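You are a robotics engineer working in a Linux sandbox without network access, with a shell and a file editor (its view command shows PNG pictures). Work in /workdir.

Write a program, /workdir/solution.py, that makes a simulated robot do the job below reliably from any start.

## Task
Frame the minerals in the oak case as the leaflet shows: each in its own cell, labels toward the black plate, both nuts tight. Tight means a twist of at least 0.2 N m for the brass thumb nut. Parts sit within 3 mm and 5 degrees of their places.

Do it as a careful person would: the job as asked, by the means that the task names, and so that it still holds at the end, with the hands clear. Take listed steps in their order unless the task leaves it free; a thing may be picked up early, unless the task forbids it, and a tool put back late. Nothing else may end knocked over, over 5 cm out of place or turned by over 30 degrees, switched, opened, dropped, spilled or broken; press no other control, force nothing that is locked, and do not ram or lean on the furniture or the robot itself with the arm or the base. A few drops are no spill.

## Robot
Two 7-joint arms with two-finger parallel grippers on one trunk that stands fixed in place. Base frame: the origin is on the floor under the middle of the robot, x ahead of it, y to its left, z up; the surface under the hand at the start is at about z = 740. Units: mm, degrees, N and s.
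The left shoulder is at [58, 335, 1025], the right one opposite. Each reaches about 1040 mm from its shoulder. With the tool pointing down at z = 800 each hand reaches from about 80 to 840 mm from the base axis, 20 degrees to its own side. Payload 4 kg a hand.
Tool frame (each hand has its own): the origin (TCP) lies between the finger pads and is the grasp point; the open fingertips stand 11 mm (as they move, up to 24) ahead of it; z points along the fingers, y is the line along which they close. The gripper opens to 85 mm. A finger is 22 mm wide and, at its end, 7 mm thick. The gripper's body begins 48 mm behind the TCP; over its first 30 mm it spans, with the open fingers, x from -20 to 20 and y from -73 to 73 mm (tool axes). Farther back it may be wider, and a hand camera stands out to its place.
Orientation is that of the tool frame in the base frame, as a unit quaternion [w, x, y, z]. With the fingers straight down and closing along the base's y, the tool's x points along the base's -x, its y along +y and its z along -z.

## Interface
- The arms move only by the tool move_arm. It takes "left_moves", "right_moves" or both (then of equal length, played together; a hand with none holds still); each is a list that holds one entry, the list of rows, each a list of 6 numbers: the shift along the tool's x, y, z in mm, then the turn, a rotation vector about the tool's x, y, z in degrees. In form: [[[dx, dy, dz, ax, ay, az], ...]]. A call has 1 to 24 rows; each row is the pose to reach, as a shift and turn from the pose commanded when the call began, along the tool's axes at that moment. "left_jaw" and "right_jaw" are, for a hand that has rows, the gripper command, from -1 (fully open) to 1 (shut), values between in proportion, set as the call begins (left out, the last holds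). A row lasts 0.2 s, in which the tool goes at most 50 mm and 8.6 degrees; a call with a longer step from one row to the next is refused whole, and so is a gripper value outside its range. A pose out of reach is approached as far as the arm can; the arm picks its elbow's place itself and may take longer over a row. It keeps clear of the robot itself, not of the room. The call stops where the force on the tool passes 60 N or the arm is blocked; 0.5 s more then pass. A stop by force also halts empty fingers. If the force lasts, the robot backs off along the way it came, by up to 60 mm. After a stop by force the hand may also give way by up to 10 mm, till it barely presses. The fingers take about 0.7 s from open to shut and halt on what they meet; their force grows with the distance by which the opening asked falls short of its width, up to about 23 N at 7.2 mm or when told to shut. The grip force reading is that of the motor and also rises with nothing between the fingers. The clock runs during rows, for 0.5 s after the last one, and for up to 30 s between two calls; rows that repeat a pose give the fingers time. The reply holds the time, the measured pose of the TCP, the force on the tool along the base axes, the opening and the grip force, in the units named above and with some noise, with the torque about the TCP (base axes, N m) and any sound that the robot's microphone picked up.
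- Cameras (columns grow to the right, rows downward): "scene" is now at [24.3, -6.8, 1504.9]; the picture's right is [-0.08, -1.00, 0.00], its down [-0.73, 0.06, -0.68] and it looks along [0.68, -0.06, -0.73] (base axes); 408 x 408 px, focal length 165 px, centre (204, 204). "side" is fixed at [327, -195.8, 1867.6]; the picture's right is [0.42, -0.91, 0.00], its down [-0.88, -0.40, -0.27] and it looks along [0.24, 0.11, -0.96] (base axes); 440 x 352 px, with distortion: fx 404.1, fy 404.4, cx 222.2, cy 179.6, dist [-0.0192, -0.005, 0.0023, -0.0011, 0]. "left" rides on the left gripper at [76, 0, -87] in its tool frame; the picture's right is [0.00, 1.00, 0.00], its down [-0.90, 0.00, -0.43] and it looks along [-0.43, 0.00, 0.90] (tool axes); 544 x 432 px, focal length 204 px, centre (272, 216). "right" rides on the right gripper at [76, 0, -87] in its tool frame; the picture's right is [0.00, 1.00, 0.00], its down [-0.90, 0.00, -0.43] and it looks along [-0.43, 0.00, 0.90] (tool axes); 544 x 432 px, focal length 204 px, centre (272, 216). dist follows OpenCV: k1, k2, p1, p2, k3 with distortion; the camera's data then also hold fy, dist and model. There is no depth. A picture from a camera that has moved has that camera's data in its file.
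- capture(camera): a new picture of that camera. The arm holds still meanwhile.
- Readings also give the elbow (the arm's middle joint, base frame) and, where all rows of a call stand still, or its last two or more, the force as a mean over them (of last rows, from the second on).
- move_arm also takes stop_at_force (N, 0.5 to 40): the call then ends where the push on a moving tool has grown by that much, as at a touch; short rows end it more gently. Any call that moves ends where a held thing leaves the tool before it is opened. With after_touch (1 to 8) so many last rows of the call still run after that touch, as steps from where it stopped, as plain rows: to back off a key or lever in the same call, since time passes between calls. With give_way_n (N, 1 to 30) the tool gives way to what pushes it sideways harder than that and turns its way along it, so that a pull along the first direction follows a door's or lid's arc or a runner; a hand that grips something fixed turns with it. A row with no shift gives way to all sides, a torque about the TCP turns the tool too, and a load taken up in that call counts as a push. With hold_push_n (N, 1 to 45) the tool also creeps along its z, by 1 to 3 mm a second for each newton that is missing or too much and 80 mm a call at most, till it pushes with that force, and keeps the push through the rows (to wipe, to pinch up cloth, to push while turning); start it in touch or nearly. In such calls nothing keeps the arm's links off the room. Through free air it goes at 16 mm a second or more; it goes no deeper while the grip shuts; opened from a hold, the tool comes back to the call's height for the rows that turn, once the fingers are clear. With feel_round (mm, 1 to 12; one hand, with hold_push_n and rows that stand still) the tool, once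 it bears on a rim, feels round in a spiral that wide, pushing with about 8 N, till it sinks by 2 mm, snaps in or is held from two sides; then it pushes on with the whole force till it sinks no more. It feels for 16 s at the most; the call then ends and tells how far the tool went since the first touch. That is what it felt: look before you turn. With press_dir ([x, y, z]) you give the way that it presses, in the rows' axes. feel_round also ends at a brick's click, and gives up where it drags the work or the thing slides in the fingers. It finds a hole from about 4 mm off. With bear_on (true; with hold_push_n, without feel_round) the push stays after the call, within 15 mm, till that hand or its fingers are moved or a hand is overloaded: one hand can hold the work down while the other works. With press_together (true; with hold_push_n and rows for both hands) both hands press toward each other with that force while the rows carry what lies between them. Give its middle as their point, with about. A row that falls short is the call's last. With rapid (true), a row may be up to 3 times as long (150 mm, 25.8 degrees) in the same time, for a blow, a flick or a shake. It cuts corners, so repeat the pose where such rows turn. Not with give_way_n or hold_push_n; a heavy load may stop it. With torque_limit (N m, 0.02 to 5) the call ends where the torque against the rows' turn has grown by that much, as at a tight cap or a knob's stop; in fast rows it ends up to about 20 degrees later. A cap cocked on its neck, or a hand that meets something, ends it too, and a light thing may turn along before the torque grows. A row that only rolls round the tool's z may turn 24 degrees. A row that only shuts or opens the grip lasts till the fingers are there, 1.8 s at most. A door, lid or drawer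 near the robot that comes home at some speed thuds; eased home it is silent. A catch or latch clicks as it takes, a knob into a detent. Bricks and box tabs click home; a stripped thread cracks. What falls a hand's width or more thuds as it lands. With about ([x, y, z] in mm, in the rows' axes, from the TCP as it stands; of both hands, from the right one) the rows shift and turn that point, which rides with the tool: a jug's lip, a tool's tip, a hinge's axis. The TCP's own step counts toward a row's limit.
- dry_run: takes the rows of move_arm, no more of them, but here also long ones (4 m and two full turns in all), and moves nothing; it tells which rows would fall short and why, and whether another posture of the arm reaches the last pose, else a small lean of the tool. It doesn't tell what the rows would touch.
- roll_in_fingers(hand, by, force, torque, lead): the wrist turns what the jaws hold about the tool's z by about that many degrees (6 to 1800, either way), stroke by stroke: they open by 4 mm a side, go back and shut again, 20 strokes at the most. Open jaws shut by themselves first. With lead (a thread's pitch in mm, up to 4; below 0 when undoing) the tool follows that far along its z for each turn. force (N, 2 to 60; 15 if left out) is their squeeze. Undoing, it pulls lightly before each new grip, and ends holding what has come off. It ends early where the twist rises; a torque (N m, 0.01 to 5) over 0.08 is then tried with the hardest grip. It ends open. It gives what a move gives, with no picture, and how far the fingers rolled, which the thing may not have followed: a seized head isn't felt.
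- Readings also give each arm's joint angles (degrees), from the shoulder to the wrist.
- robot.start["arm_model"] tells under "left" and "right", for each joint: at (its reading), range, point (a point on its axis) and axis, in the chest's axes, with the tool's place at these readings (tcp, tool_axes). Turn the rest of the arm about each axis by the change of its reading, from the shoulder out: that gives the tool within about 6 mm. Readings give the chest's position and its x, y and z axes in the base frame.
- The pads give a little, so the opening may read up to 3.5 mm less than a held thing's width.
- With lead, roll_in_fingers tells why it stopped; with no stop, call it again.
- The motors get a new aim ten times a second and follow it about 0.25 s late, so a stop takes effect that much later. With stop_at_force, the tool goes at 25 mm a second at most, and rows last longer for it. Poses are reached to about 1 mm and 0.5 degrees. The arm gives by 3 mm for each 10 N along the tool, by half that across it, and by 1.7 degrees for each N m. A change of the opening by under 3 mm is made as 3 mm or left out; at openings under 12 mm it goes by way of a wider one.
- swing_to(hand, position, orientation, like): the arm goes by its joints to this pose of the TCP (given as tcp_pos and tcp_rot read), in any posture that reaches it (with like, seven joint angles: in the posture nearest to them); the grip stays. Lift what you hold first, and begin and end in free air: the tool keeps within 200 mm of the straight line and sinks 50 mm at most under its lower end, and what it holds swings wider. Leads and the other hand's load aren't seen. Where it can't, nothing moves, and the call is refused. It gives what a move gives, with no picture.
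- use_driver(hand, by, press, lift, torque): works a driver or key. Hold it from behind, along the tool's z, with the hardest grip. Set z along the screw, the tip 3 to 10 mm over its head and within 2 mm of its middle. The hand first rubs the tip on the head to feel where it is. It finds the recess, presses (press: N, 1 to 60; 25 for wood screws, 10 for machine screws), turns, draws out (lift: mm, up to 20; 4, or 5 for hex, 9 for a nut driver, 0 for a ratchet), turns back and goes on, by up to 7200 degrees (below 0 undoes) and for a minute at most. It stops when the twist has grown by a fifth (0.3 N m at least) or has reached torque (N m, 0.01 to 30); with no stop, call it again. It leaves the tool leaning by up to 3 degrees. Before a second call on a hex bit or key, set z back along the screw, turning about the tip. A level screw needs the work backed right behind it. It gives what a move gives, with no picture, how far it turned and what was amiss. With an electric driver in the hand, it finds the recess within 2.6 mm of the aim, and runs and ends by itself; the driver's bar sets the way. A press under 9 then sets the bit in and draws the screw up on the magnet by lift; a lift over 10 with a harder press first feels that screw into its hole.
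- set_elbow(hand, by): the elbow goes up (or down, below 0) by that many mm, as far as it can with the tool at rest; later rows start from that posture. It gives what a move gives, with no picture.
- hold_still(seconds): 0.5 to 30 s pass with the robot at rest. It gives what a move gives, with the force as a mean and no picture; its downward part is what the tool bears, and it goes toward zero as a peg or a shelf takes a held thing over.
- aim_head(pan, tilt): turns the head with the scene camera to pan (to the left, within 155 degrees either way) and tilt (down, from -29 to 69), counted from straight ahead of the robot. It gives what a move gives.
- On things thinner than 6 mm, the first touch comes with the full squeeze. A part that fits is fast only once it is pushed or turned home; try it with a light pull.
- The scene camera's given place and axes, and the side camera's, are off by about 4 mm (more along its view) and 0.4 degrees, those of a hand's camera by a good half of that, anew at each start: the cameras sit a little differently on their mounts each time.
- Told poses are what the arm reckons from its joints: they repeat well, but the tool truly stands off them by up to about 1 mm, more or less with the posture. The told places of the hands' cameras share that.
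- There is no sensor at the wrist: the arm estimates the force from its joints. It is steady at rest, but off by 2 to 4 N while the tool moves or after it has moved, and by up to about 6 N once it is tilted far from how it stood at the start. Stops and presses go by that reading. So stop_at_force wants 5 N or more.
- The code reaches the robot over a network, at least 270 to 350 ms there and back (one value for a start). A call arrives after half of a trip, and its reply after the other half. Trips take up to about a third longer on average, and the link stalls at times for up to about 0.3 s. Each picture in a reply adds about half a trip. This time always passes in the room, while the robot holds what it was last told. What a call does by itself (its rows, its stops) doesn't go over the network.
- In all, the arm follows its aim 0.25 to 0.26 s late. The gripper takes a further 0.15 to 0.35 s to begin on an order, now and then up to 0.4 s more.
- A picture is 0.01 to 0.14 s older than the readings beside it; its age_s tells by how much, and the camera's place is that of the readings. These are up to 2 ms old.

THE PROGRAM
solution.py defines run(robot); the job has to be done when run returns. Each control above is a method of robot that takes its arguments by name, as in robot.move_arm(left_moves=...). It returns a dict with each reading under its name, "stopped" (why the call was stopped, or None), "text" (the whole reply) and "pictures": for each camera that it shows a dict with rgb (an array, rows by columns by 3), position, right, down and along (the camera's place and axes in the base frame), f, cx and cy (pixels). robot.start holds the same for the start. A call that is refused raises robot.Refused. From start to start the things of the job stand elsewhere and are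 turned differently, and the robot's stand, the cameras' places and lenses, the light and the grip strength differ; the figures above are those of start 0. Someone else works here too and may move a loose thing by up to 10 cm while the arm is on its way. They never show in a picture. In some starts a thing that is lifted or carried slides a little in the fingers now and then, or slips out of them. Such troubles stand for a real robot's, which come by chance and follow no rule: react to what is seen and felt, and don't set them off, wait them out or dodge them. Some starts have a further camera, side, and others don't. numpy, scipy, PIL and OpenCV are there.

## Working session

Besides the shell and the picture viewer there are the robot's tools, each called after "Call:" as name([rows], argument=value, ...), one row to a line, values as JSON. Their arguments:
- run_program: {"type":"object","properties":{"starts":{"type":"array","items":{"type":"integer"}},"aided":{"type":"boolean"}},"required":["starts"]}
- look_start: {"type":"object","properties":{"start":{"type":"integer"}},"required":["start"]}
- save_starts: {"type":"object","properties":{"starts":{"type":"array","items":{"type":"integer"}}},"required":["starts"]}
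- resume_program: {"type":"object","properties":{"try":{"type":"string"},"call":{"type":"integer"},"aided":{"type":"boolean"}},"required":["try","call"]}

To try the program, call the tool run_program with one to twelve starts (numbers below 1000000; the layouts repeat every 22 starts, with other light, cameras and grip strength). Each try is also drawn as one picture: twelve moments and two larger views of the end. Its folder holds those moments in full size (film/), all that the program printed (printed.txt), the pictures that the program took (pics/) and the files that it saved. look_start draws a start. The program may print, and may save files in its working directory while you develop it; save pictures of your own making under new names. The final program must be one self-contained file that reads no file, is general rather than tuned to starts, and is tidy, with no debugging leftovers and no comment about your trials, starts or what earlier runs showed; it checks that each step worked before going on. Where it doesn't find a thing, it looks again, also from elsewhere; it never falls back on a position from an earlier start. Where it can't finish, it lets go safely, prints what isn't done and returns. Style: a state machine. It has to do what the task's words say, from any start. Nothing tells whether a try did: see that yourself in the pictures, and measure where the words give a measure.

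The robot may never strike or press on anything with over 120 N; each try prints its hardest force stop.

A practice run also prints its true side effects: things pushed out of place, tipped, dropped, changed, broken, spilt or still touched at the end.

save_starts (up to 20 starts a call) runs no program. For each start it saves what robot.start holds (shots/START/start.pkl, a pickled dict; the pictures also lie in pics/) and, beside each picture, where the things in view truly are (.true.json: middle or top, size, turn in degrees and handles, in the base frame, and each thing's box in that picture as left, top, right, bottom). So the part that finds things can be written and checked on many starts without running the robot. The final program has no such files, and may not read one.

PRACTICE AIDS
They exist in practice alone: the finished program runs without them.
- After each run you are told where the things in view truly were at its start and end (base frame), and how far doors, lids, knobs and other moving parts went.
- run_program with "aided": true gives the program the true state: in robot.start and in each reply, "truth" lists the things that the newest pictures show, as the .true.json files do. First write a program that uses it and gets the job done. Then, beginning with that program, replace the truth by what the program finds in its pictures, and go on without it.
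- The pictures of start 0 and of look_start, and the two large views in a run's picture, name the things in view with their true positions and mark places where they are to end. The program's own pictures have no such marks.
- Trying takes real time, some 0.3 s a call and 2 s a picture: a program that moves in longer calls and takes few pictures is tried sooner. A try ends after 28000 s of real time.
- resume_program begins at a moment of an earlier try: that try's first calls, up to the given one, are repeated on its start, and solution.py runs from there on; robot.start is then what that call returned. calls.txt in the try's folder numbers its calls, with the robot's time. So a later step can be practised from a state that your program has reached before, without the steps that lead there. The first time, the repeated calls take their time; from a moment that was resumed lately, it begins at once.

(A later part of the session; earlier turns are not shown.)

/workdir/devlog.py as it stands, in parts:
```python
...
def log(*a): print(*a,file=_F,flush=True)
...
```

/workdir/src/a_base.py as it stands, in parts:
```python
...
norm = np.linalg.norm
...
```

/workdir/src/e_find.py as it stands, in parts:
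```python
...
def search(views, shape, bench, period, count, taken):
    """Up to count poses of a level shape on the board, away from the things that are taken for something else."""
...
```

Call:
run_program(starts=[277,268,287,289,291,297,298,300,301,302,304,307], aided=true)

```text
start 277: the program ran to its end; ended at 1580 s after 545 calls; force stops 0; side effects: none; picture: runs/047_start277/film.png
truly, at the start (base frame, mm): oak specimen case middle [593.0, -171.0, 784.0], turned -95.0 degrees; long divider middle [717.0, -182.0, 760.0], turned -95.0 degrees; short divider middle [785.0, -27.0, 760.0], turned -95.0 degrees; short divider middle [772.0, -186.0, 760.0], turned -95.0 degrees; short divider middle [759.0, -346.0, 760.0], turned -95.0 degrees; amethyst specimen middle [649.0, 226.0, 767.0], turned -92.0 degrees; pyrite specimen middle [547.0, 58.0, 766.0], turned -99.0 degrees; malachite specimen middle [729.0, 131.0, 766.0], turned -93.0 degrees; rose quartz specimen middle [561.0, 234.0, 767.0], turned -90.0 degrees; jasper specimen middle [634.0, 51.0, 766.0], turned -97.0 degrees; lapis specimen middle [722.0, 44.0, 766.0], turned -91.0 degrees; calcite specimen middle [554.0, 146.0, 767.0], turned -100.0 degrees; obsidian specimen middle [642.0, 139.0, 767.0], turned -94.0 degrees; glazed oak front middle [624.0, -520.0, 756.0], turned -5.0 degrees; brass thumb nut middle [540.0, -383.0, 756.0], turned -95.0 degrees; brass thumb nut middle [615.0, -389.0, 756.0], turned -95.0 degrees
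truly, at the end (base frame, mm): oak specimen case middle [593.0, -171.0, 784.0], turned -95.0 degrees; long divider middle [592.0, -171.0, 766.0], turned -95.0 degrees; short divider middle [598.0, -110.0, 766.0], turned 175.0 degrees; short divider middle [593.0, -171.0, 766.0], turned 175.0 degrees; short divider middle [587.0, -233.0, 766.0], turned 175.0 degrees; amethyst specimen middle [632.0, -82.0, 773.0], turned -94.0 degrees; pyrite specimen middle [627.0, -142.0, 772.0], turned -94.0 degrees; malachite specimen middle [621.0, -205.0, 772.0], turned -95.0 degrees; rose quartz specimen middle [617.0, -266.0, 773.0], turned -95.0 degrees; jasper specimen middle [570.0, -76.0, 772.0], turned -95.0 degrees; lapis specimen middle [564.0, -138.0, 772.0], turned -95.0 degrees; calcite specimen middle [559.0, -199.0, 773.0], turned -95.0 degrees; obsidian specimen middle [554.0, -260.0, 773.0], turned -95.0 degrees; glazed oak front middle [593.0, -171.0, 802.0], turned 85.0 degrees; brass thumb nut middle [604.0, -36.0, 816.0], turned -114.0 degrees; brass thumb nut middle [581.0, -307.0, 816.0], turned -117.0 degrees
The case is filled and closed, and both nuts are tight.
VERDICT OK
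calls 544, pictures 120, 2781 s real, tries [1, 1, 1, 2, 1, 2, 1, 2, 1, 1, 1, 1, 1, 1, 1] surveys 1

start 268: the program ran to its end; ended at 1377 s after 443 calls; force stops 0; side effects: none; picture: runs/047_start268/film.png
truly, at the start (base frame, mm): oak specimen case middle [546.0, -133.0, 784.0], turned -91.0 degrees; long divider middle [671.0, -135.0, 760.0], turned -91.0 degrees; short divider middle [729.0, 24.0, 760.0], turned -91.0 degrees; short divider middle [726.0, -136.0, 760.0], turned -91.0 degrees; short divider middle [723.0, -296.0, 760.0], turned -91.0 degrees; amethyst specimen middle [576.0, 267.0, 767.0], turned -88.0 degrees; pyrite specimen middle [485.0, 93.0, 766.0], turned -95.0 degrees; malachite specimen middle [662.0, 178.0, 766.0], turned -89.0 degrees; rose quartz specimen middle [488.0, 269.0, 767.0], turned -86.0 degrees; jasper specimen middle [573.0, 91.0, 766.0], turned -93.0 degrees; lapis specimen middle [661.0, 90.0, 766.0], turned -87.0 degrees; calcite specimen middle [486.0, 181.0, 767.0], turned -96.0 degrees; obsidian specimen middle [574.0, 179.0, 767.0], turned -90.0 degrees; glazed oak front middle [600.0, -479.0, 756.0], turned -1.0 degrees; brass thumb nut middle [507.0, -348.0, 756.0], turned -91.0 degrees; brass thumb nut middle [582.0, -349.0, 756.0], turned -91.0 degrees
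truly, at the end (base frame, mm): oak specimen case middle [545.0, -133.0, 784.0], turned -91.0 degrees; long divider middle [545.0, -134.0, 766.0], turned -91.0 degrees; short divider middle [547.0, -71.0, 766.0], turned -1.0 degrees; short divider middle [546.0, -133.0, 766.0], turned 179.0 degrees; short divider middle [544.0, -196.0, 766.0], turned 179.0 degrees; amethyst specimen middle [579.0, -42.0, 773.0], turned -91.0 degrees; pyrite specimen middle [578.0, -103.0, 772.0], turned -91.0 degrees; malachite specimen middle [574.0, -166.0, 772.0], turned -91.0 degrees; rose quartz specimen middle [575.0, -227.0, 773.0], turned -91.0 degrees; jasper specimen middle [517.0, -40.0, 772.0], turned -91.0 degrees; lapis specimen middle [515.0, -102.0, 772.0], turned -91.0 degrees; calcite specimen middle [515.0, -164.0, 773.0], turned -91.0 degrees; obsidian specimen middle [513.0, -226.0, 773.0], turned -91.0 degrees; glazed oak front middle [545.0, -133.0, 802.0], turned 89.0 degrees; brass thumb nut middle [548.0, 3.0, 816.0], turned -108.0 degrees; brass thumb nut middle [543.0, -269.0, 816.0], turned -106.0 degrees
The case is filled and closed, and both nuts are tight.
VERDICT OK
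calls 442, pictures 110, 2571 s real, tries [1, 1, 1, 1, 1, 1, 1, 1, 1, 1, 1, 1, 1, 1, 1] surveys 1

start 287: the program ran to its end; ended at 1690 s after 560 calls; force stops 0; side effects: none; picture: runs/047_start287/film.png
truly, at the start (base frame, mm): oak specimen case middle [546.0, -33.0, 784.0], turned -92.0 degrees; long divider middle [671.0, -37.0, 760.0], turned -92.0 degrees; short divider middle [731.0, 121.0, 760.0], turned -92.0 degrees; short divider middle [726.0, -39.0, 760.0], turned -92.0 degrees; short divider middle [721.0, -199.0, 760.0], turned -92.0 degrees; amethyst specimen middle [582.0, 367.0, 767.0], turned -89.0 degrees; pyrite specimen middle [488.0, 193.0, 766.0], turned -96.0 degrees; malachite specimen middle [667.0, 276.0, 766.0], turned -90.0 degrees; rose quartz specimen middle [494.0, 369.0, 767.0], turned -87.0 degrees; jasper specimen middle [576.0, 191.0, 766.0], turned -94.0 degrees; lapis specimen middle [664.0, 188.0, 766.0], turned -88.0 degrees; calcite specimen middle [491.0, 281.0, 767.0], turned -97.0 degrees; obsidian specimen middle [579.0, 279.0, 767.0], turned -91.0 degrees; glazed oak front middle [595.0, -380.0, 756.0], turned -2.0 degrees; brass thumb nut middle [504.0, -247.0, 756.0], turned -92.0 degrees; brass thumb nut middle [579.0, -250.0, 756.0], turned -92.0 degrees
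truly, at the end (base frame, mm): oak specimen case middle [546.0, -33.0, 784.0], turned -92.0 degrees; long divider middle [546.0, -33.0, 766.0], turned -92.0 degrees; short divider middle [548.0, 29.0, 766.0], turned -2.0 degrees; short divider middle [546.0, -33.0, 766.0], turned 178.0 degrees; short divider middle [544.0, -94.0, 766.0], turned 178.0 degrees; amethyst specimen middle [580.0, 59.0, 773.0], turned -92.0 degrees; pyrite specimen middle [579.0, -3.0, 772.0], turned -92.0 degrees; malachite specimen middle [577.0, -66.0, 772.0], turned -92.0 degrees; rose quartz specimen middle [574.0, -126.0, 773.0], turned -93.0 degrees; jasper specimen middle [519.0, 62.0, 772.0], turned -91.0 degrees; lapis specimen middle [517.0, -1.0, 772.0], turned -92.0 degrees; calcite specimen middle [515.0, -63.0, 773.0], turned -92.0 degrees; obsidian specimen middle [512.0, -125.0, 773.0], turned -92.0 degrees; glazed oak front middle [546.0, -33.0, 802.0], turned 88.0 degrees; brass thumb nut middle [551.0, 103.0, 816.0], turned -109.0 degrees; brass thumb nut middle [541.0, -169.0, 816.0], turned -108.0 degrees
The short divider slipped out of the fingers.
The glazed front slipped out of the fingers.
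The case is filled and closed, and both nuts are tight.
VERDICT OK
calls 559, pictures 143, 2877 s real, tries [1, 3, 1, 1, 1, 1, 2, 1, 1, 1, 1, 1, 2, 1, 1] surveys 4

start 289: the program ran to its end; ended at 1358 s after 449 calls; force stops 0; side effects: none; picture: runs/047_start289/film.png
truly, at the start (base frame, mm): oak specimen case middle [560.0, -52.0, 784.0], turned -86.0 degrees; long divider middle [685.0, -42.0, 760.0], turned -86.0 degrees; short divider middle [727.0, 122.0, 760.0], turned -86.0 degrees; short divider middle [740.0, -38.0, 760.0], turned -86.0 degrees; short divider middle [752.0, -197.0, 760.0], turned -86.0 degrees; amethyst specimen middle [552.0, 350.0, 767.0], turned -83.0 degrees; pyrite specimen middle [478.0, 168.0, 766.0], turned -90.0 degrees; malachite specimen middle [647.0, 269.0, 766.0], turned -84.0 degrees; rose quartz specimen middle [465.0, 343.0, 767.0], turned -81.0 degrees; jasper specimen middle [566.0, 175.0, 766.0], turned -88.0 degrees; lapis specimen middle [654.0, 181.0, 766.0], turned -82.0 degrees; calcite specimen middle [471.0, 256.0, 767.0], turned -91.0 degrees; obsidian specimen middle [559.0, 262.0, 767.0], turned -85.0 degrees; glazed oak front middle [647.0, -391.0, 756.0], turned 4.0 degrees; brass thumb nut middle [542.0, -269.0, 756.0], turned -86.0 degrees; brass thumb nut middle [617.0, -263.0, 756.0], turned -86.0 degrees
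truly, at the end (base frame, mm): oak specimen case middle [560.0, -51.0, 784.0], turned -86.0 degrees; long divider middle [560.0, -51.0, 766.0], turned -86.0 degrees; short divider middle [555.0, 11.0, 766.0], turned 4.0 degrees; short divider middle [560.0, -51.0, 766.0], turned 4.0 degrees; short divider middle [564.0, -113.0, 766.0], turned -176.0 degrees; amethyst specimen middle [585.0, 43.0, 773.0], turned -86.0 degrees; pyrite specimen middle [589.0, -18.0, 772.0], turned -85.0 degrees; malachite specimen middle [594.0, -80.0, 772.0], turned -86.0 degrees; rose quartz specimen middle [599.0, -142.0, 773.0], turned -86.0 degrees; jasper specimen middle [523.0, 39.0, 772.0], turned -85.0 degrees; lapis specimen middle [527.0, -23.0, 772.0], turned -85.0 degrees; calcite specimen middle [532.0, -85.0, 773.0], turned -86.0 degrees; obsidian specimen middle [537.0, -147.0, 773.0], turned -86.0 degrees; glazed oak front middle [560.0, -51.0, 802.0], turned 94.0 degrees; brass thumb nut middle [550.0, 84.0, 816.0], turned -101.0 degrees; brass thumb nut middle [570.0, -187.0, 816.0], turned -97.0 degrees
The case is filled and closed, and both nuts are tight.
VERDICT OK
calls 448, pictures 110, 2559 s real, tries [1, 1, 1, 1, 1, 1, 1, 1, 1, 1, 1, 1, 1, 1, 1] surveys 1

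start 291: the program ran to its end; ended at 1436 s after 476 calls; force stops 0; side effects: none; picture: runs/047_start291/film.png
truly, at the start (base frame, mm): oak specimen case middle [536.0, -76.0, 784.0], turned -94.0 degrees; long divider middle [661.0, -85.0, 760.0], turned -94.0 degrees; short divider middle [727.0, 71.0, 760.0], turned -94.0 degrees; short divider middle [716.0, -89.0, 760.0], turned -94.0 degrees; short divider middle [704.0, -248.0, 760.0], turned -94.0 degrees; amethyst specimen middle [588.0, 322.0, 767.0], turned -91.0 degrees; pyrite specimen middle [487.0, 153.0, 766.0], turned -98.0 degrees; malachite specimen middle [669.0, 228.0, 766.0], turned -92.0 degrees; rose quartz specimen middle [500.0, 329.0, 767.0], turned -89.0 degrees; jasper specimen middle [575.0, 147.0, 766.0], turned -96.0 degrees; lapis specimen middle [663.0, 141.0, 766.0], turned -90.0 degrees; calcite specimen middle [494.0, 241.0, 767.0], turned -99.0 degrees; obsidian specimen middle [581.0, 235.0, 767.0], turned -93.0 degrees; glazed oak front middle [571.0, -424.0, 756.0], turned -4.0 degrees; brass thumb nut middle [486.0, -288.0, 756.0], turned -94.0 degrees; brass thumb nut middle [561.0, -293.0, 756.0], turned -94.0 degrees
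truly, at the end (base frame, mm): oak specimen case middle [536.0, -76.0, 784.0], turned -94.0 degrees; long divider middle [536.0, -77.0, 766.0], turned -94.0 degrees; short divider middle [541.0, -14.0, 766.0], turned -4.0 degrees; short divider middle [536.0, -77.0, 766.0], turned 176.0 degrees; short divider middle [531.0, -138.0, 766.0], turned 176.0 degrees; amethyst specimen middle [574.0, 14.0, 773.0], turned -93.0 degrees; pyrite specimen middle [569.0, -48.0, 772.0], turned -94.0 degrees; malachite specimen middle [564.0, -110.0, 772.0], turned -94.0 degrees; rose quartz specimen middle [560.0, -173.0, 773.0], turned -94.0 degrees; jasper specimen middle [513.0, 18.0, 772.0], turned -94.0 degrees; lapis specimen middle [507.0, -44.0, 772.0], turned -94.0 degrees; calcite specimen middle [503.0, -105.0, 773.0], turned -94.0 degrees; obsidian specimen middle [497.0, -167.0, 773.0], turned -94.0 degrees; glazed oak front middle [535.0, -77.0, 802.0], turned 86.0 degrees; brass thumb nut middle [546.0, 59.0, 816.0], turned -111.0 degrees; brass thumb nut middle [526.0, -212.0, 816.0], turned -117.0 degrees
The case is filled and closed, and both nuts are tight.
VERDICT OK
calls 475, pictures 113, 2630 s real, tries [1, 2, 1, 1, 1, 1, 1, 1, 1, 1, 1, 1, 1, 1, 1] surveys 1

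start 297: the program ran to its end; ended at 1397 s after 448 calls; force stops 0; side effects: none; picture: runs/047_start297/film.png
truly, at the start (base frame, mm): oak specimen case middle [562.0, -65.0, 784.0], turned -83.0 degrees; long divider middle [686.0, -50.0, 760.0], turned -83.0 degrees; short divider middle [721.0, 116.0, 760.0], turned -83.0 degrees; short divider middle [741.0, -43.0, 760.0], turned -83.0 degrees; short divider middle [761.0, -201.0, 760.0], turned -83.0 degrees; amethyst specimen middle [535.0, 335.0, 767.0], turned -80.0 degrees; pyrite specimen middle [470.0, 150.0, 766.0], turned -87.0 degrees; malachite specimen middle [633.0, 259.0, 766.0], turned -81.0 degrees; rose quartz specimen middle [447.0, 324.0, 767.0], turned -78.0 degrees; jasper specimen middle [557.0, 161.0, 766.0], turned -85.0 degrees; lapis specimen middle [644.0, 172.0, 766.0], turned -79.0 degrees; calcite specimen middle [459.0, 237.0, 767.0], turned -88.0 degrees; obsidian specimen middle [546.0, 248.0, 767.0], turned -82.0 degrees; glazed oak front middle [666.0, -400.0, 756.0], turned 7.0 degrees; brass thumb nut middle [555.0, -283.0, 756.0], turned -83.0 degrees; brass thumb nut middle [629.0, -274.0, 756.0], turned -83.0 degrees
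truly, at the end (base frame, mm): oak specimen case middle [562.0, -65.0, 784.0], turned -83.0 degrees; long divider middle [562.0, -65.0, 766.0], turned -83.0 degrees; short divider middle [555.0, -3.0, 766.0], turned 7.0 degrees; short divider middle [562.0, -65.0, 766.0], turned 7.0 degrees; short divider middle [570.0, -126.0, 766.0], turned -173.0 degrees; amethyst specimen middle [582.0, 31.0, 773.0], turned -83.0 degrees; pyrite specimen middle [589.0, -31.0, 772.0], turned -83.0 degrees; malachite specimen middle [597.0, -92.0, 772.0], turned -83.0 degrees; rose quartz specimen middle [605.0, -154.0, 773.0], turned -84.0 degrees; jasper specimen middle [520.0, 24.0, 772.0], turned -82.0 degrees; lapis specimen middle [528.0, -38.0, 772.0], turned -82.0 degrees; calcite specimen middle [536.0, -100.0, 773.0], turned -83.0 degrees; obsidian specimen middle [543.0, -161.0, 773.0], turned -83.0 degrees; glazed oak front middle [561.0, -65.0, 802.0], turned 97.0 degrees; brass thumb nut middle [545.0, 70.0, 816.0], turned -96.0 degrees; brass thumb nut middle [579.0, -200.0, 816.0], turned -95.0 degrees
The case is filled and closed, and both nuts are tight.
VERDICT OK
calls 447, pictures 110, 2585 s real, tries [1, 1, 1, 1, 1, 1, 1, 1, 1, 1, 1, 1, 1, 1, 1] surveys 1

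start 298: the program ran to its end; ended at 1478 s after 487 calls; force stops 0; side effects: none; picture: runs/047_start298/film.png
truly, at the start (base frame, mm): oak specimen case middle [568.0, -82.0, 784.0], turned -94.0 degrees; long divider middle [693.0, -92.0, 760.0], turned -94.0 degrees; short divider middle [760.0, 64.0, 760.0], turned -94.0 degrees; short divider middle [748.0, -96.0, 760.0], turned -94.0 degrees; short divider middle [736.0, -256.0, 760.0], turned -94.0 degrees; amethyst specimen middle [621.0, 316.0, 767.0], turned -91.0 degrees; pyrite specimen middle [520.0, 147.0, 766.0], turned -98.0 degrees; malachite specimen middle [702.0, 221.0, 766.0], turned -92.0 degrees; rose quartz specimen middle [534.0, 322.0, 767.0], turned -89.0 degrees; jasper specimen middle [608.0, 140.0, 766.0], turned -96.0 degrees; lapis specimen middle [696.0, 134.0, 766.0], turned -90.0 degrees; calcite specimen middle [527.0, 235.0, 767.0], turned -99.0 degrees; obsidian specimen middle [615.0, 228.0, 767.0], turned -93.0 degrees; glazed oak front middle [602.0, -431.0, 756.0], turned -4.0 degrees; brass thumb nut middle [517.0, -294.0, 756.0], turned -94.0 degrees; brass thumb nut middle [592.0, -300.0, 756.0], turned -94.0 degrees
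truly, at the end (base frame, mm): oak specimen case middle [568.0, -83.0, 784.0], turned -94.0 degrees; long divider middle [568.0, -83.0, 766.0], turned -94.0 degrees; short divider middle [573.0, -21.0, 766.0], turned -4.0 degrees; short divider middle [569.0, -83.0, 766.0], turned 176.0 degrees; short divider middle [564.0, -144.0, 766.0], turned 176.0 degrees; amethyst specimen middle [607.0, 7.0, 773.0], turned -94.0 degrees; pyrite specimen middle [603.0, -54.0, 772.0], turned -94.0 degrees; malachite specimen middle [597.0, -117.0, 772.0], turned -95.0 degrees; rose quartz specimen middle [593.0, -178.0, 773.0], turned -95.0 degrees; jasper specimen middle [546.0, 12.0, 772.0], turned -94.0 degrees; lapis specimen middle [540.0, -50.0, 772.0], turned -94.0 degrees; calcite specimen middle [536.0, -112.0, 773.0], turned -94.0 degrees; obsidian specimen middle [531.0, -173.0, 773.0], turned -95.0 degrees; glazed oak front middle [569.0, -82.0, 802.0], turned 86.0 degrees; brass thumb nut middle [579.0, 53.0, 816.0], turned -110.0 degrees; brass thumb nut middle [558.0, -218.0, 816.0], turned -124.0 degrees
The case is filled and closed, and both nuts are tight.
VERDICT OK
calls 486, pictures 120, 2745 s real, tries [1, 1, 1, 1, 1, 1, 1, 1, 1, 1, 1, 1, 1, 1, 2] surveys 2

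start 300: the program ran to its end; ended at 1375 s after 457 calls; force stops 0; side effects: none; picture: runs/047_start300/film.png
truly, at the start (base frame, mm): oak specimen case middle [582.0, -71.0, 784.0], turned -89.0 degrees; long divider middle [707.0, -69.0, 760.0], turned -89.0 degrees; short divider middle [759.0, 92.0, 760.0], turned -89.0 degrees; short divider middle [762.0, -68.0, 760.0], turned -89.0 degrees; short divider middle [765.0, -228.0, 760.0], turned -89.0 degrees; amethyst specimen middle [598.0, 331.0, 767.0], turned -86.0 degrees; pyrite specimen middle [513.0, 153.0, 766.0], turned -93.0 degrees; malachite specimen middle [687.0, 244.0, 766.0], turned -87.0 degrees; rose quartz specimen middle [510.0, 329.0, 767.0], turned -84.0 degrees; jasper specimen middle [601.0, 155.0, 766.0], turned -91.0 degrees; lapis specimen middle [689.0, 156.0, 766.0], turned -85.0 degrees; calcite specimen middle [511.0, 241.0, 767.0], turned -94.0 degrees; obsidian specimen middle [599.0, 243.0, 767.0], turned -88.0 degrees; glazed oak front middle [648.0, -415.0, 756.0], turned 1.0 degrees; brass thumb nut middle [551.0, -286.0, 756.0], turned -89.0 degrees; brass thumb nut middle [626.0, -285.0, 756.0], turned -89.0 degrees
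truly, at the end (base frame, mm): oak specimen case middle [582.0, -71.0, 784.0], turned -89.0 degrees; long divider middle [582.0, -71.0, 766.0], turned -89.0 degrees; short divider middle [581.0, -9.0, 766.0], turned 1.0 degrees; short divider middle [582.0, -71.0, 766.0], turned -179.0 degrees; short divider middle [583.0, -133.0, 766.0], turned -179.0 degrees; amethyst specimen middle [611.0, 23.0, 773.0], turned -89.0 degrees; pyrite specimen middle [613.0, -39.0, 772.0], turned -89.0 degrees; malachite specimen middle [613.0, -101.0, 772.0], turned -89.0 degrees; rose quartz specimen middle [614.0, -163.0, 773.0], turned -89.0 degrees; jasper specimen middle [550.0, 22.0, 772.0], turned -89.0 degrees; lapis specimen middle [551.0, -40.0, 772.0], turned -89.0 degrees; calcite specimen middle [552.0, -102.0, 773.0], turned -89.0 degrees; obsidian specimen middle [552.0, -164.0, 773.0], turned -89.0 degrees; glazed oak front middle [582.0, -71.0, 802.0], turned 91.0 degrees; brass thumb nut middle [580.0, 65.0, 816.0], turned -98.0 degrees; brass thumb nut middle [584.0, -207.0, 816.0], turned -103.0 degrees
The case is filled and closed, and both nuts are tight.
VERDICT OK
calls 456, pictures 110, 2579 s real, tries [1, 1, 1, 1, 1, 1, 1, 1, 1, 1, 1, 1, 1, 1, 1] surveys 1

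start 301: the program ran to its end; ended at 1393 s after 457 calls; force stops 0; side effects: none; picture: runs/047_start301/film.png
truly, at the start (base frame, mm): oak specimen case middle [561.0, -51.0, 784.0], turned -93.0 degrees; long divider middle [686.0, -59.0, 760.0], turned -93.0 degrees; short divider middle [751.0, 98.0, 760.0], turned -93.0 degrees; short divider middle [741.0, -62.0, 760.0], turned -93.0 degrees; short divider middle [731.0, -222.0, 760.0], turned -93.0 degrees; amethyst specimen middle [609.0, 348.0, 767.0], turned -90.0 degrees; pyrite specimen middle [510.0, 177.0, 766.0], turned -97.0 degrees; malachite specimen middle [691.0, 254.0, 766.0], turned -91.0 degrees; rose quartz specimen middle [521.0, 353.0, 767.0], turned -88.0 degrees; jasper specimen middle [598.0, 172.0, 766.0], turned -95.0 degrees; lapis specimen middle [686.0, 167.0, 766.0], turned -89.0 degrees; calcite specimen middle [515.0, 265.0, 767.0], turned -98.0 degrees; obsidian specimen middle [603.0, 260.0, 767.0], turned -92.0 degrees; glazed oak front middle [600.0, -399.0, 756.0], turned -3.0 degrees; brass thumb nut middle [513.0, -264.0, 756.0], turned -93.0 degrees; brass thumb nut middle [588.0, -268.0, 756.0], turned -93.0 degrees
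truly, at the end (base frame, mm): oak specimen case middle [561.0, -51.0, 784.0], turned -94.0 degrees; long divider middle [561.0, -51.0, 766.0], turned -94.0 degrees; short divider middle [565.0, 11.0, 766.0], turned -4.0 degrees; short divider middle [561.0, -51.0, 766.0], turned 176.0 degrees; short divider middle [557.0, -112.0, 766.0], turned 176.0 degrees; amethyst specimen middle [598.0, 41.0, 773.0], turned -94.0 degrees; pyrite specimen middle [594.0, -22.0, 772.0], turned -93.0 degrees; malachite specimen middle [590.0, -83.0, 772.0], turned -94.0 degrees; rose quartz specimen middle [586.0, -145.0, 773.0], turned -94.0 degrees; jasper specimen middle [536.0, 44.0, 772.0], turned -94.0 degrees; lapis specimen middle [532.0, -18.0, 772.0], turned -94.0 degrees; calcite specimen middle [527.0, -80.0, 773.0], turned -94.0 degrees; obsidian specimen middle [524.0, -141.0, 773.0], turned -93.0 degrees; glazed oak front middle [560.0, -50.0, 802.0], turned 86.0 degrees; brass thumb nut middle [570.0, 85.0, 816.0], turned -112.0 degrees; brass thumb nut middle [552.0, -186.0, 816.0], turned -112.0 degrees
The case is filled and closed, and both nuts are tight.
VERDICT OK
calls 456, pictures 114, 2582 s real, tries [1, 1, 1, 1, 1, 1, 1, 1, 1, 1, 1, 1, 1, 1, 1] surveys 1

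start 302: the program ran to its end; ended at 1376 s after 456 calls; force stops 0; side effects: none; picture: runs/047_start302/film.png
truly, at the start (base frame, mm): oak specimen case middle [576.0, -52.0, 784.0], turned -101.0 degrees; long divider middle [698.0, -76.0, 760.0], turned -101.0 degrees; short divider middle [783.0, 70.0, 760.0], turned -101.0 degrees; short divider middle [752.0, -87.0, 760.0], turned -101.0 degrees; short divider middle [721.0, -244.0, 760.0], turned -101.0 degrees; amethyst specimen middle [677.0, 337.0, 767.0], turned -98.0 degrees; pyrite specimen middle [556.0, 182.0, 766.0], turned -105.0 degrees; malachite specimen middle [746.0, 233.0, 766.0], turned -99.0 degrees; rose quartz specimen middle [590.0, 354.0, 767.0], turned -96.0 degrees; jasper specimen middle [642.0, 164.0, 766.0], turned -103.0 degrees; lapis specimen middle [729.0, 147.0, 766.0], turned -97.0 degrees; calcite specimen middle [573.0, 268.0, 767.0], turned -106.0 degrees; obsidian specimen middle [660.0, 251.0, 767.0], turned -100.0 degrees; glazed oak front middle [567.0, -402.0, 756.0], turned -11.0 degrees; brass thumb nut middle [499.0, -256.0, 756.0], turned -101.0 degrees; brass thumb nut middle [573.0, -270.0, 756.0], turned -101.0 degrees
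truly, at the end (base frame, mm): oak specimen case middle [575.0, -52.0, 784.0], turned -101.0 degrees; long divider middle [576.0, -53.0, 766.0], turned -101.0 degrees; short divider middle [588.0, 9.0, 766.0], turned 169.0 degrees; short divider middle [576.0, -53.0, 766.0], turned 169.0 degrees; short divider middle [564.0, -114.0, 766.0], turned 169.0 degrees; amethyst specimen middle [624.0, 32.0, 773.0], turned -101.0 degrees; pyrite specimen middle [613.0, -29.0, 772.0], turned -101.0 degrees; malachite specimen middle [599.0, -89.0, 772.0], turned -101.0 degrees; rose quartz specimen middle [588.0, -150.0, 773.0], turned -102.0 degrees; jasper specimen middle [564.0, 45.0, 772.0], turned -101.0 degrees; lapis specimen middle [551.0, -16.0, 772.0], turned -101.0 degrees; calcite specimen middle [540.0, -77.0, 773.0], turned -101.0 degrees; obsidian specimen middle [527.0, -138.0, 773.0], turned -102.0 degrees; glazed oak front middle [575.0, -52.0, 802.0], turned 79.0 degrees; brass thumb nut middle [602.0, 81.0, 816.0], turned -123.0 degrees; brass thumb nut middle [549.0, -186.0, 816.0], turned -129.0 degrees
The case is filled and closed, and both nuts are tight.
VERDICT OK
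calls 455, pictures 110, 2642 s real, tries [1, 1, 1, 1, 1, 1, 1, 1, 1, 1, 1, 1, 1, 1, 1] surveys 1

start 304: the program ran to its end; ended at 1405 s after 450 calls; force stops 0; side effects: none; picture: runs/047_start304/film.png
truly, at the start (base frame, mm): oak specimen case middle [530.0, -116.0, 784.0], turned -100.0 degrees; long divider middle [653.0, -138.0, 760.0], turned -100.0 degrees; short divider middle [735.0, 10.0, 760.0], turned -100.0 degrees; short divider middle [707.0, -147.0, 760.0], turned -100.0 degrees; short divider middle [680.0, -305.0, 760.0], turned -100.0 degrees; amethyst specimen middle [622.0, 275.0, 767.0], turned -97.0 degrees; pyrite specimen middle [505.0, 117.0, 766.0], turned -104.0 degrees; malachite specimen middle [693.0, 173.0, 766.0], turned -98.0 degrees; rose quartz specimen middle [535.0, 290.0, 767.0], turned -95.0 degrees; jasper specimen middle [592.0, 102.0, 766.0], turned -102.0 degrees; lapis specimen middle [678.0, 86.0, 766.0], turned -96.0 degrees; calcite specimen middle [520.0, 203.0, 767.0], turned -105.0 degrees; obsidian specimen middle [607.0, 188.0, 767.0], turned -99.0 degrees; glazed oak front middle [530.0, -466.0, 756.0], turned -10.0 degrees; brass thumb nut middle [459.0, -322.0, 756.0], turned -100.0 degrees; brass thumb nut middle [533.0, -335.0, 756.0], turned -100.0 degrees
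truly, at the end (base frame, mm): oak specimen case middle [530.0, -116.0, 784.0], turned -100.0 degrees; long divider middle [530.0, -117.0, 766.0], turned -100.0 degrees; short divider middle [540.0, -55.0, 766.0], turned 170.0 degrees; short divider middle [530.0, -117.0, 766.0], turned 170.0 degrees; short divider middle [519.0, -178.0, 766.0], turned 170.0 degrees; amethyst specimen middle [576.0, -30.0, 773.0], turned -99.0 degrees; pyrite specimen middle [566.0, -92.0, 772.0], turned -100.0 degrees; malachite specimen middle [555.0, -152.0, 772.0], turned -100.0 degrees; rose quartz specimen middle [544.0, -213.0, 773.0], turned -100.0 degrees; jasper specimen middle [516.0, -20.0, 772.0], turned -100.0 degrees; lapis specimen middle [505.0, -81.0, 772.0], turned -99.0 degrees; calcite specimen middle [494.0, -142.0, 773.0], turned -100.0 degrees; obsidian specimen middle [483.0, -203.0, 773.0], turned -100.0 degrees; glazed oak front middle [529.0, -116.0, 802.0], turned 80.0 degrees; brass thumb nut middle [553.0, 18.0, 816.0], turned -123.0 degrees; brass thumb nut middle [506.0, -250.0, 816.0], turned -129.0 degrees
The case is filled and closed, and both nuts are tight.
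VERDICT OK
calls 449, pictures 110, 2653 s real, tries [1, 1, 1, 1, 1, 1, 1, 1, 1, 1, 1, 1, 1, 1, 1] surveys 1

start 307: the program ran to its end; ended at 1573 s after 520 calls; force stops 0; side effects: none; picture: runs/047_start307/film.png
truly, at the start (base frame, mm): oak specimen case middle [591.0, -118.0, 784.0], turned -95.0 degrees; long divider middle [715.0, -129.0, 760.0], turned -95.0 degrees; short divider middle [784.0, 26.0, 760.0], turned -95.0 degrees; short divider middle [770.0, -134.0, 760.0], turned -95.0 degrees; short divider middle [756.0, -293.0, 760.0], turned -95.0 degrees; amethyst specimen middle [649.0, 280.0, 767.0], turned -92.0 degrees; pyrite specimen middle [546.0, 112.0, 766.0], turned -99.0 degrees; malachite specimen middle [729.0, 184.0, 766.0], turned -93.0 degrees; rose quartz specimen middle [562.0, 288.0, 767.0], turned -90.0 degrees; jasper specimen middle [634.0, 104.0, 766.0], turned -97.0 degrees; lapis specimen middle [721.0, 97.0, 766.0], turned -91.0 degrees; calcite specimen middle [554.0, 200.0, 767.0], turned -100.0 degrees; obsidian specimen middle [642.0, 192.0, 767.0], turned -94.0 degrees; glazed oak front middle [620.0, -467.0, 756.0], turned -5.0 degrees; brass thumb nut middle [537.0, -329.0, 756.0], turned -95.0 degrees; brass thumb nut middle [611.0, -335.0, 756.0], turned -95.0 degrees
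truly, at the end (base frame, mm): oak specimen case middle [591.0, -118.0, 784.0], turned -95.0 degrees; long divider middle [591.0, -118.0, 766.0], turned -95.0 degrees; short divider middle [597.0, -56.0, 766.0], turned 175.0 degrees; short divider middle [591.0, -118.0, 766.0], turned 175.0 degrees; short divider middle [585.0, -180.0, 766.0], turned 175.0 degrees; amethyst specimen middle [630.0, -29.0, 773.0], turned -95.0 degrees; pyrite specimen middle [625.0, -90.0, 772.0], turned -96.0 degrees; malachite specimen middle [618.0, -152.0, 772.0], turned -95.0 degrees; rose quartz specimen middle [614.0, -214.0, 773.0], turned -95.0 degrees; jasper specimen middle [569.0, -23.0, 772.0], turned -95.0 degrees; lapis specimen middle [564.0, -85.0, 772.0], turned -95.0 degrees; calcite specimen middle [558.0, -147.0, 773.0], turned -95.0 degrees; obsidian specimen middle [551.0, -208.0, 773.0], turned -95.0 degrees; glazed oak front middle [591.0, -118.0, 802.0], turned 85.0 degrees; brass thumb nut middle [603.0, 18.0, 816.0], turned -119.0 degrees; brass thumb nut middle [578.0, -253.0, 816.0], turned -123.0 degrees
The jasper slipped out of the fingers.
The case is filled and closed, and both nuts are tight.
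VERDICT OK
calls 519, pictures 123, 2799 s real, tries [1, 1, 1, 1, 1, 1, 1, 2, 2, 1, 1, 1, 1, 1, 1] surveys 2
```

```bash
cd /workdir; python story.py $(ls runs | grep ^047) | grep -v "^\(survey \)\?<[a-z ]* [lr] FIT> OK$" | grep -v '^$' | cut -c1-260; cat > tforce.py <<'EOF'
import glob,re,sys,numpy as np
for f in sorted(glob.glob(f'runs/{sys.argv[1]}*/log.txt')):
    for l in open(f):
        if not l.startswith(' '): st=l.strip()
        m=re.search(r' F \[(.*?)\]',l)
        if m and np.linalg.norm(np.array(m[1].split(),float))>float(sys.argv[2]) or 'REFUSED' in l or 'STUCK' in l or ('stopped' in l and 'TOUCH' not in l and 'twist' not in l and 'left the tool' not in l):
            print(f[5:-8],st,*l.split()[:2],m and m[1],l.rsplit(']',1)[-1].strip()[:80])
EOF
python tforce.py 047 13 | head -30
```

```text
== 047_start268
== 047_start277
<short r FIT> <short r FIT> OK
<pyrit r FIT> draw_out 
  <pyrit r ASIDE w23/38 lean 0>0 to -60 210> <pyrit r FIT> OK
  <rose  l ASIDE w23/38 lean 0>0 to -75 225> <rose  r FIT> OK
== 047_start287
<short r FIT> <short r FIT> LEFT recover survey <short r FIT> OK
<malac l FIT> recover survey <malac l FIT> OK
<glaze r FIT> LEFT recover survey <glaze r FIT> OK
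== 047_start289
== 047_start291
<short r FIT> <short r FIT> OK
== 047_start297
== 047_start298
<thumb r FIT> recover survey <thumb r FIT> OK
== 047_start300
== 047_start301
== 047_start302
== 047_start304
== 047_start307
  <rose  l ASIDE w23/38 lean 0>0 to -60 195> <rose  r FIT> OK
<jaspe l FIT> LEFT recover survey <jaspe l FIT> OK
```

```bash
cd /workdir && for r in 277 287 291; do grep -B3 -A14 "^give_up_grip" runs/047_start$r/log.txt | grep "see_part\|set_aside [lr]" | sed 's/  */ /g' | cut -c1-210; done; cat src/e_find.py src/e_tumbled.py
```

```text
 pic43 see_part SHORT_DIVIDER share 1.00 n 62 d [ 0.24 -2.41 -3. -8.77 -0.01 -0.15] inhand [ 0.24 -2.09 -2.46 -8.77 -0.01 -0.15] seat [ 0.75 -2. 82.12 -9.02 0.1 -0.41] TRUE tilt 6 foot 72 yaw 0
 #149 set_aside r 390.9 [ 613.3 -625.7 788.6] [ -2. -39.5 -4.3] F [2.4 0. 1.7] w 4.1 28.6 [ -43 48 -7 106 -114 17 145] stopped in row 21 (right hand): TOUCH 
 #150 set_aside r 392.8 [ 612.9 -624.8 783.8] [ -1.4 -39.5 -4.3] F [1.5 2. 1.6] w 4.1 29.1 [ -43 49 -7 105 -113 18 145] stopped in row 4 (right hand): TOUCH 
 pic29 see_part SHORT_DIVIDER share 1.00 n 62 d [ 0.46 -2.85 -3.52 -10.68 0. -0.1 ] inhand [ 0.46 -2.11 -3.46 -10.68 0. -0.1 ] seat [ 0.35 -3.42 81.35 -10.72 0.06 -0.04] TRUE tilt 0 foot 73 yaw -0
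 #90 set_aside r 259.9 [ 674.6 -277. 790.2] [ -0.7 -30.5 -1.4] F [ 0.7 0.3 -0.2] w 4.0 35.4 [ 12 45 8 104 -11 2 1] stopped in row 21 (right hand): TOUCH 
 #91 set_aside r 261.3 [ 674.2 -277.2 790.2] [ -0.2 -30.3 -2. ] F [0.6 0.2 0.9] w 4.0 35.1 [ 12 45 7 104 -11 2 1] stopped in row 3 (right hand): TOUCH 
 pic29 see_part SHORT_DIVIDER share 1.00 n 60 d [-0.22 -1.19 -1.48 -4.55 0. 0.19] inhand [-0.22 -1.45 -2.07 -4.55 0. 0.19] seat [ 0.07 -1.81 84.04 -4.59 -0.2 0.49] TRUE tilt 4 foot 78 yaw -0
 #90 set_aside r 263.9 [ 656. -325.8 782. ] [ -1. -27.6 -4.4] F [0.3 0.3 3.4] w 3.9 21.9 [ 4 44 4 105 11 3 -17] stopped in row 22 (right hand): TOUCH 
 #91 set_aside r 265.2 [ 656.1 -325.7 781. ] [ -1.4 -27.8 -3.9] F [-0.1 -0.1 8.3] w 3.9 22.0 [ 5 44 4 106 11 3 -17] 
# ----------------------------------------------------------------------------
# Searching the bench
# ----------------------------------------------------------------------------

SEARCH_AREA = ((300.0, -800.0), (1000.0, 700.0))
CELL = 2.0


def edge_map(views, z, tint):
    """The edges at height z as seen from above."""
    (x0, y0), (x1, y1) = SEARCH_AREA
    grid = np.stack(np.meshgrid(np.arange(x0, x1, CELL), np.arange(y0, y1, CELL), z), -1)[:, :, 0]
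    total, weights = 0, 0
    for view in views:
        coarse = grid[::4, ::4]
        seen = view.sees(coarse.reshape(-1, 3)).reshape(coarse.shape[:2])
        weight = seen * (300 / norm(coarse - view.camera[:3, 3], axis=2)) ** 3
        weight = cv2.resize(weight.astype(np.float32), grid.shape[1::-1])[..., None]
        total = total + weight * directions(view.colours(view.project(grid)) @ np.float32(tint))
        weights = weights + weight
    return total / (weights + 0.05)


def guesses(views, shape, board, period, count):
    """The level poses at which the shape's upper edges suit the views best."""
    rows = shape.rows[(shape.rows[:, 5] > 0) & shape.rows[:, 9:12].any(1)]
    points, tint = rows[:, :3], rows[0, 9:12]
    bright = -rows[:, 6:9] * np.sign(rows[:, 9:12] @ tint)[:, None] / len(rows)
    edges = edge_map(views, board + points[0, 2], tint)
    radius = norm(points[:, :2], axis=1).max()
    half = int(radius / CELL) + 2
    yaws = np.linspace(0, period, int(np.radians(period) * radius / 3) + 1, endpoint=False)
    best, best_yaw = np.zeros((2, *edges.shape[:2]), np.float32)
    for yaw in yaws:
        kernel = np.zeros((2 * half + 1, 2 * half + 1, 2), np.float32)
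        cells = np.rint(apply(pose(rz=yaw), points) / CELL).astype(int) + half
        np.add.at(kernel, (cells[:, 1], cells[:, 0]), apply(pose(rz=yaw), bright)[:, :2])
        score = sum(cv2.filter2D(edges[..., k], -1, kernel[..., k], borderType=cv2.BORDER_CONSTANT) for k in (0, 1))
        best_yaw[score > best] = yaw
        best = np.maximum(best, score)
    poses = []
    for _ in range(count):
        row, column = np.unravel_index(best.argmax(), best.shape)
        poses.append((best[row, column], pose(*(SEARCH_AREA[0] + CELL * np.array([column, row])), board, rz=best_yaw[row, column])))
        cv2.circle(best, (int(column), int(row)), int(max(radius / 3, 20) / CELL), 0, -1)
    return poses


def covers(T, boxes, other):
    """Whether the other pose lies within the ground plan of the boxes, which are given in the frame T."""
    point, boxes = apply(inv(T), other[:3, 3])[:2], np.asarray(boxes)[..., :2]
    return ((point > boxes.min((0, 1)) - 8) & (point < boxes.max((0, 1)) + 8)).all()


def on_board(points, room=0.0):
    """Which points, given in the board's frame, lie over it with so much room to its edges."""
    return ((points - room > BOARD[0]) & (points + room < BOARD[1]))[..., :2].all(-1)


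def search(views, shape, bench, period, count, taken):
    """Up to count poses of a level shape on the board, away from the things that are taken for something else."""
    ranked, spread = [], (3, 3, 0, 0, 0, 3 * (period > 1))
    for score, guess in guesses(views, shape, bench[2, 3], period, count + 16):
        T, share = fit(views, shape, guess, spread, (3, 1.5))
        if 0.4 < share < 0.8:
            turns = (0, 90, 180, 270) if shape is TILE else (0,)
            T, share = max((best_fit(views, shape, guess @ pose(rz=turn), spread) for turn in turns), key=lambda result: result[1])
        runs_on = agreement(views, shape.beyond, T) if shape.beyond else 0.0
        if share > 0.6 and runs_on < 0.42:
            ranked.append((share + score / 2 - runs_on, T))
    found = []
    for _, T in sorted(ranked, key=lambda entry: -entry[0]):
        others = [*taken, *((U, shape.boxes) for U in found)]
        if on_board(apply(inv(bench), T[:3, 3]), 18) and not any(covers(*thing, T) for thing in others):
            found.append(T)
    return found[:count]


def samples(view, T, points, blockers=()):
    """The colours at those points of the frame T that the view shows."""
    points = apply(T, points)
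    pixels = np.rint(view.project(points[view.sees(points, blockers)])).astype(int)
    return view.rgb[pixels[:, 1], pixels[:, 0]]


def plate_faces_away(views, case):
    """Whether the wall on the case's -x side is bare where the black plate should be."""
    ratios = []
    for view in views:
        sight = apply(inv(case), view.camera[:3, 3]) + OUTER[0] * X
        middle, sides = (samples(view, case, [(-OUTER[0], y, z) for y in ys for z in (16, 22, 28)])
                         for ys in (range(-35, 36, 5), [*range(-120, -55, 5), *range(60, 121, 5)]))
        if -sight[0] > 0.12 * norm(sight) and min(len(middle), len(sides)) > 20:
            ratios.append(np.median(middle.sum(1)) / np.median(sides.sum(1)))
    return bool(ratios) and min(ratios) > 0.92


def label_turn(views, tile):
    """By how much a tile's pose has to be turned for its label to lie on the brightest side."""
    label = [(x, y, TILE_HEIGHT) for x in (-22, -19, -16) for y in range(-20, 21, 4)]
    stone = (tile, [((-14, -14, 0), (14, 14, STONE_TOP))])

    def brightness(turn):
        colours = np.concatenate([samples(view, tile @ pose(rz=turn), label, [stone]) for view in views])
        return colours.min(1).sum() / (len(colours) + 1)

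    return max((0, 90, 180, 270), key=brightness)


def stone_colour(views, tile):
    """A stone's brightness, redness and blueness against the grey of its tile."""
    stone = [(STONE_X + x, y, z) for x in (-6, 0, 6) for y in (-6, 0, 6) for z in (12, 18, 24)]
    slab = [(x, y, TILE_HEIGHT) for x in range(-7, 24, 6) for y in range(-22, 23, 11) if x == 23 or abs(y) == 22]
    ratios = []
    for view in views:
        colours, greys = samples(view, tile, stone, [(tile, TILE.boxes[1:])]), samples(view, tile, slab, [(tile, TILE.boxes)])
        if len(colours) > 20 and len(greys) > 4:
            usable = colours[colours.max(1) < 250]
            ratios.append(np.log((np.median(usable if len(usable) > 4 else colours, 0) + 8) / (np.median(greys, 0) + 8)))
    red, green, blue = np.median(ratios, 0) if ratios else np.full(3, 9.0)
    return np.array([(red + green + blue) / 3, red - green, blue - green])


def unlike_stones(views, tiles, stones):
    """How far the colour of each tile's stone lies from each of these."""
    colours = np.array([stone_colour(views, tile) for tile in tiles]).reshape(-1, 1, 3)
    return norm((colours - stones) * (0.4, 1, 1), axis=2)


def shows_stone(views, tile, stone):
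    """Whether a stone of this colour, rather than the bare tile, shows where the pose puts it."""
    (unlike, unlike_bare), = unlike_stones(views, [tile], [stone, (0, 0, 0)])
    return unlike < min(0.45, unlike_bare)


# ----------------------------------------------------------------------------
# Finding a part that may lie any way up
# ----------------------------------------------------------------------------

SCATTER = 170.0              # how far from where it fell a part is looked for
Find = namedtuple("Find", "merit share pose shape")


def inside(points, obstacles, margin):
    """Which points lie in one of the obstacles, or within the margin of it."""
    found = np.zeros(points.shape[:-1], bool)
    for T, boxes in obstacles:
        local, (lows, highs) = apply(inv(T), points), np.swapaxes(boxes, 0, 1) + [[[-margin]], [[margin]]]
        near = ((local > lows.min(0)) & (local < highs.max(0))).all(-1)
        found[near] |= ((local[near, None] > lows) & (local[near, None] < highs)).all(-1).any(-1)
    return found


def rank(views, shape, poses):
    """How well the shape suits the views at each of many poses."""
    rows = np.float32(shape.rows[::len(shape.rows) // 130 + 1])
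    tint, signs = tuple(rows[0, 9:12]), np.sign(rows[:, 9:12] @ rows[0, 9:12])
    points, along = rows[:, :3].T, np.cross(rows[:, 3:6], rows[:, 6:9]).T
    scores = np.zeros(len(poses))
    for view, first in itertools.product(views, range(0, len(poses), 1000)):
        local = np.float32(inv(view.camera) @ poses[first:first + 1000])
        turn, shift = local[:, :3, :3], local[:, :3, 3:]
        shown = facing(rows, -(turn * shift).sum(1))
        sided, either = view.support(turn @ points + shift, turn @ along, tint)
        scores[first:first + 1000] += ((np.where(signs, signs * shown * sided, either) - 0.15) * shown ** 2).sum(1)
    return scores / len(rows) / len(views)


def sight_lines(view, tint):
    """The directions to both ends of each straight edge in the picture."""
    level = cv2.normalize(cv2.GaussianBlur(view.rgb @ np.float32(tint), (0, 0), 0.7), None, 0, 255, cv2.NORM_MINMAX)
    lines = cv2.createLineSegmentDetector(scale=1.0, quant=1.2).detect(np.uint8(level))[0].reshape(-1, 2, 2)
    flat = (lines[norm(lines[:, 0] - lines[:, 1], axis=1) > 12] - view.centre) / view.f
    return np.dstack([flat, np.ones(flat.shape[:2])]) @ view.camera[:3, :3].T


def straight_edges(views, tint, spot, obstacles):
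    """The ends of straight edges near the spot that belong to no known thing.

    Each end is tried at all heights, and stays where the views agree best.
    """
    edges, weights = [], []
    heights = spot[2] + np.arange(-11.0, 112, 2)
    for view in views:
        eye = view.camera[:3, 3]
        for rays in sight_lines(view, tint):
            first, last = eye + (heights[:, None] - eye[2]) * (rays / rays[:, 2:])[:, None]
            ends = np.stack(np.broadcast_arrays(first[:, None], last), 2).reshape(-1, 2, 3)
            near = norm((ends.mean(1) - spot)[:, :2], axis=1) < SCATTER
            if not near.any():
                continue
            points = np.float32(np.linspace(ends[:, 0], ends[:, 1], 8, axis=2)[..., 1:-1])
            seen = [T[:3, :3] @ points + T[:3, 3:] for T in np.float32(inv([other.camera for other in views]))]
            scores = np.mean([other.support(local, local[..., -1:] - local[..., :1], tint) for other, local in zip(views, seen)], (0, 1, 3))
            best = scores.argmax()
            if near[best] and inside(points[best].T, obstacles, 3).mean() < 0.7:
                edges.append(ends[best])
                weights.append((scores[best] - 0.3) * min(norm(ends[best, 0] - ends[best, 1]), 40))
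    edges = np.reshape(edges, (-1, 2, 3))
    return edges[distinct(edges.mean(1), np.array(weights), 2, 80)]


def distinct(features, scores, apart, count):
    """The indices of up to count best scores above zero whose features lie apart."""
    chosen, scores = [], scores.copy()
    while len(chosen) < count and scores.max(initial=0) > 0:
        chosen.append(scores.argmax())
        scores[norm(features - features[chosen[-1]], axis=1) < apart] = 0
    return chosen


def poses_along(edges, shape, random, count=100000):
    """Poses that lay one of the shape's long edges along one of the given ones."""
    seen, own = (np.asarray(lines)[random.integers(len(lines), size=count)] for lines in (edges, shape.lines))
    share = np.clip(random.uniform(-1, 2, (count, 1)), 0, 1)
    frames = np.tile(np.eye(4), (2, count, 1, 1))
    for T, ends in zip(frames, (seen, own)):
        along = unit(ends[:, 1] - ends[:, 0])
        across = unit(np.cross(along, random.normal(size=(count, 3))))
        T[:, :3] = np.dstack([along, across, np.cross(along, across), ends[:, 0] + share * (ends[:, 1] - ends[:, 0])])
    return frames[0] @ inv(frames[1])


def nut_poses(spot):
    """A nut on either end or on its side, all round the spot: on the table, the board, the glass, the front or a stud."""
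    heights = (-BOARD_THICKNESS, 0, RIM + GLASS_TOP, RIM + FRONT_HEIGHT, STUD_TOP - 5)
    steps = np.arange(-SCATTER, SCATTER, 3.0)
    shifts = np.array([(x, y, z, 0) for x in steps for y in steps for z in heights]) + (*spot, 0)
    ways = [pose(), pose(z=NUT_HEIGHT, rx=180), *(pose(z=NUT_RADIUS, rz=yaw) @ pose(ry=90) for yaw in range(0, 360, 40))]
    return np.concatenate([way + shifts[:, :, None] * (0, 0, 0, 1) for way in ways])


def climb(views, shape, poses, random):
    """Jogs each of the poses toward a better rank."""
    size = np.ptp(shape.rows[:, :3], axis=0).max()
    for step in (2.0, 1.5, 1.0, 0.7, 0.4):
        jogs = np.array([pose(), *(pose(*jog) for jog in random.normal(0, [step] * 3 + [130 * step / size] * 3, (30, 6)))])
        tried = poses[:, None] @ jogs
        scores = rank(views, shape, tried.reshape(-1, 4, 4)).reshape(len(poses), -1)
        poses = tried[np.arange(len(poses)), scores.argmax(1)]
    return poses, scores.max(1)


@functools.cache
def twins(shape):
    """The turns that leave the box round a shape's edges as it is."""
    low, high = shape.rows[:, :3].min(0), shape.rows[:, :3].max(0)
    return [about((low + high) / 2, turn.as_rotvec(degrees=True)) for turn in Rotation.create_group("O")
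            if np.allclose(np.abs(turn.apply(high - low)), high - low, atol=1)]


def stood_up(divider):
    """A divider's pose turned upright about its top, which alone doesn't show how it leans."""
    along = divider[:3, 1]
    across = unit(np.cross(along, Z))
    return frame([across, along, np.cross(across, along)], apply(divider, DIVIDER_HEIGHT * Z)) @ pose(z=-DIVIDER_HEIGHT)


def locate(views, shapes, spot, bench, obstacles):
    """The poses near the spot at which the views show one of the shapes."""
    def possible(poses):
        points = (poses[:, :3, :3] @ shape.lattice((0.2, 0.5, 0.8)).T + poses[:, :3, 3:]).transpose(0, 2, 1)
        lit = shape.rows[0, 12] or poses[:, 2, :3] @ shape.rows[0, 3:6] > 0.3
        heights = points[..., 2] - spot[2] + BOARD_THICKNESS * ~on_board(apply(inv(bench), points))
        return (inside(points, obstacles, 0.5).mean(1) < 0.25) & (heights.min(1) > -2.5) & np.bool_(lit)

    random, found = np.random.default_rng(0), []
    views = [view.without([(bench, [BOARD, MAT]), *obstacles]) for view in views]
    renderings = views, [view.by_hue() for view in views]
    edges = straight_edges(views, tuple(shapes[0].rows[0, 9:12]), spot, obstacles) if shapes[0].lines else None
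    if edges is not None and not len(edges):
        return found
    for shape in shapes:
        middle = np.r_[shape.rows[:, :3].mean(0), 1]
        poses = poses_along(edges, shape, random) if shape.lines else nut_poses(spot)
        poses = poses[np.argsort(-rank(views, shape, poses))[:10000]]
        chosen = distinct(poses @ middle, rank(views, shape, poses) * possible(poses), 2.5, 450)
        if not chosen:
            continue
        poses, scores = climb(views, shape, poses[chosen], random)
        poses = poses[distinct(poses @ middle, scores * possible(poses), 5, 12)]
        for T, twin, rendering in itertools.product(poses, twins(shape), renderings):
            T, share = fit(rendering, shape, T @ twin, (2, 2, 2, 5, 5, 5), (2.5, 1.5), obstacles, middle[:3])
            if possible(T[None]):
                shown = sum(view.shows(shape, T, obstacles).sum() for view in views)
                found.append(Find((share - 0.4) * shown, share, T, shape))
    return found
```

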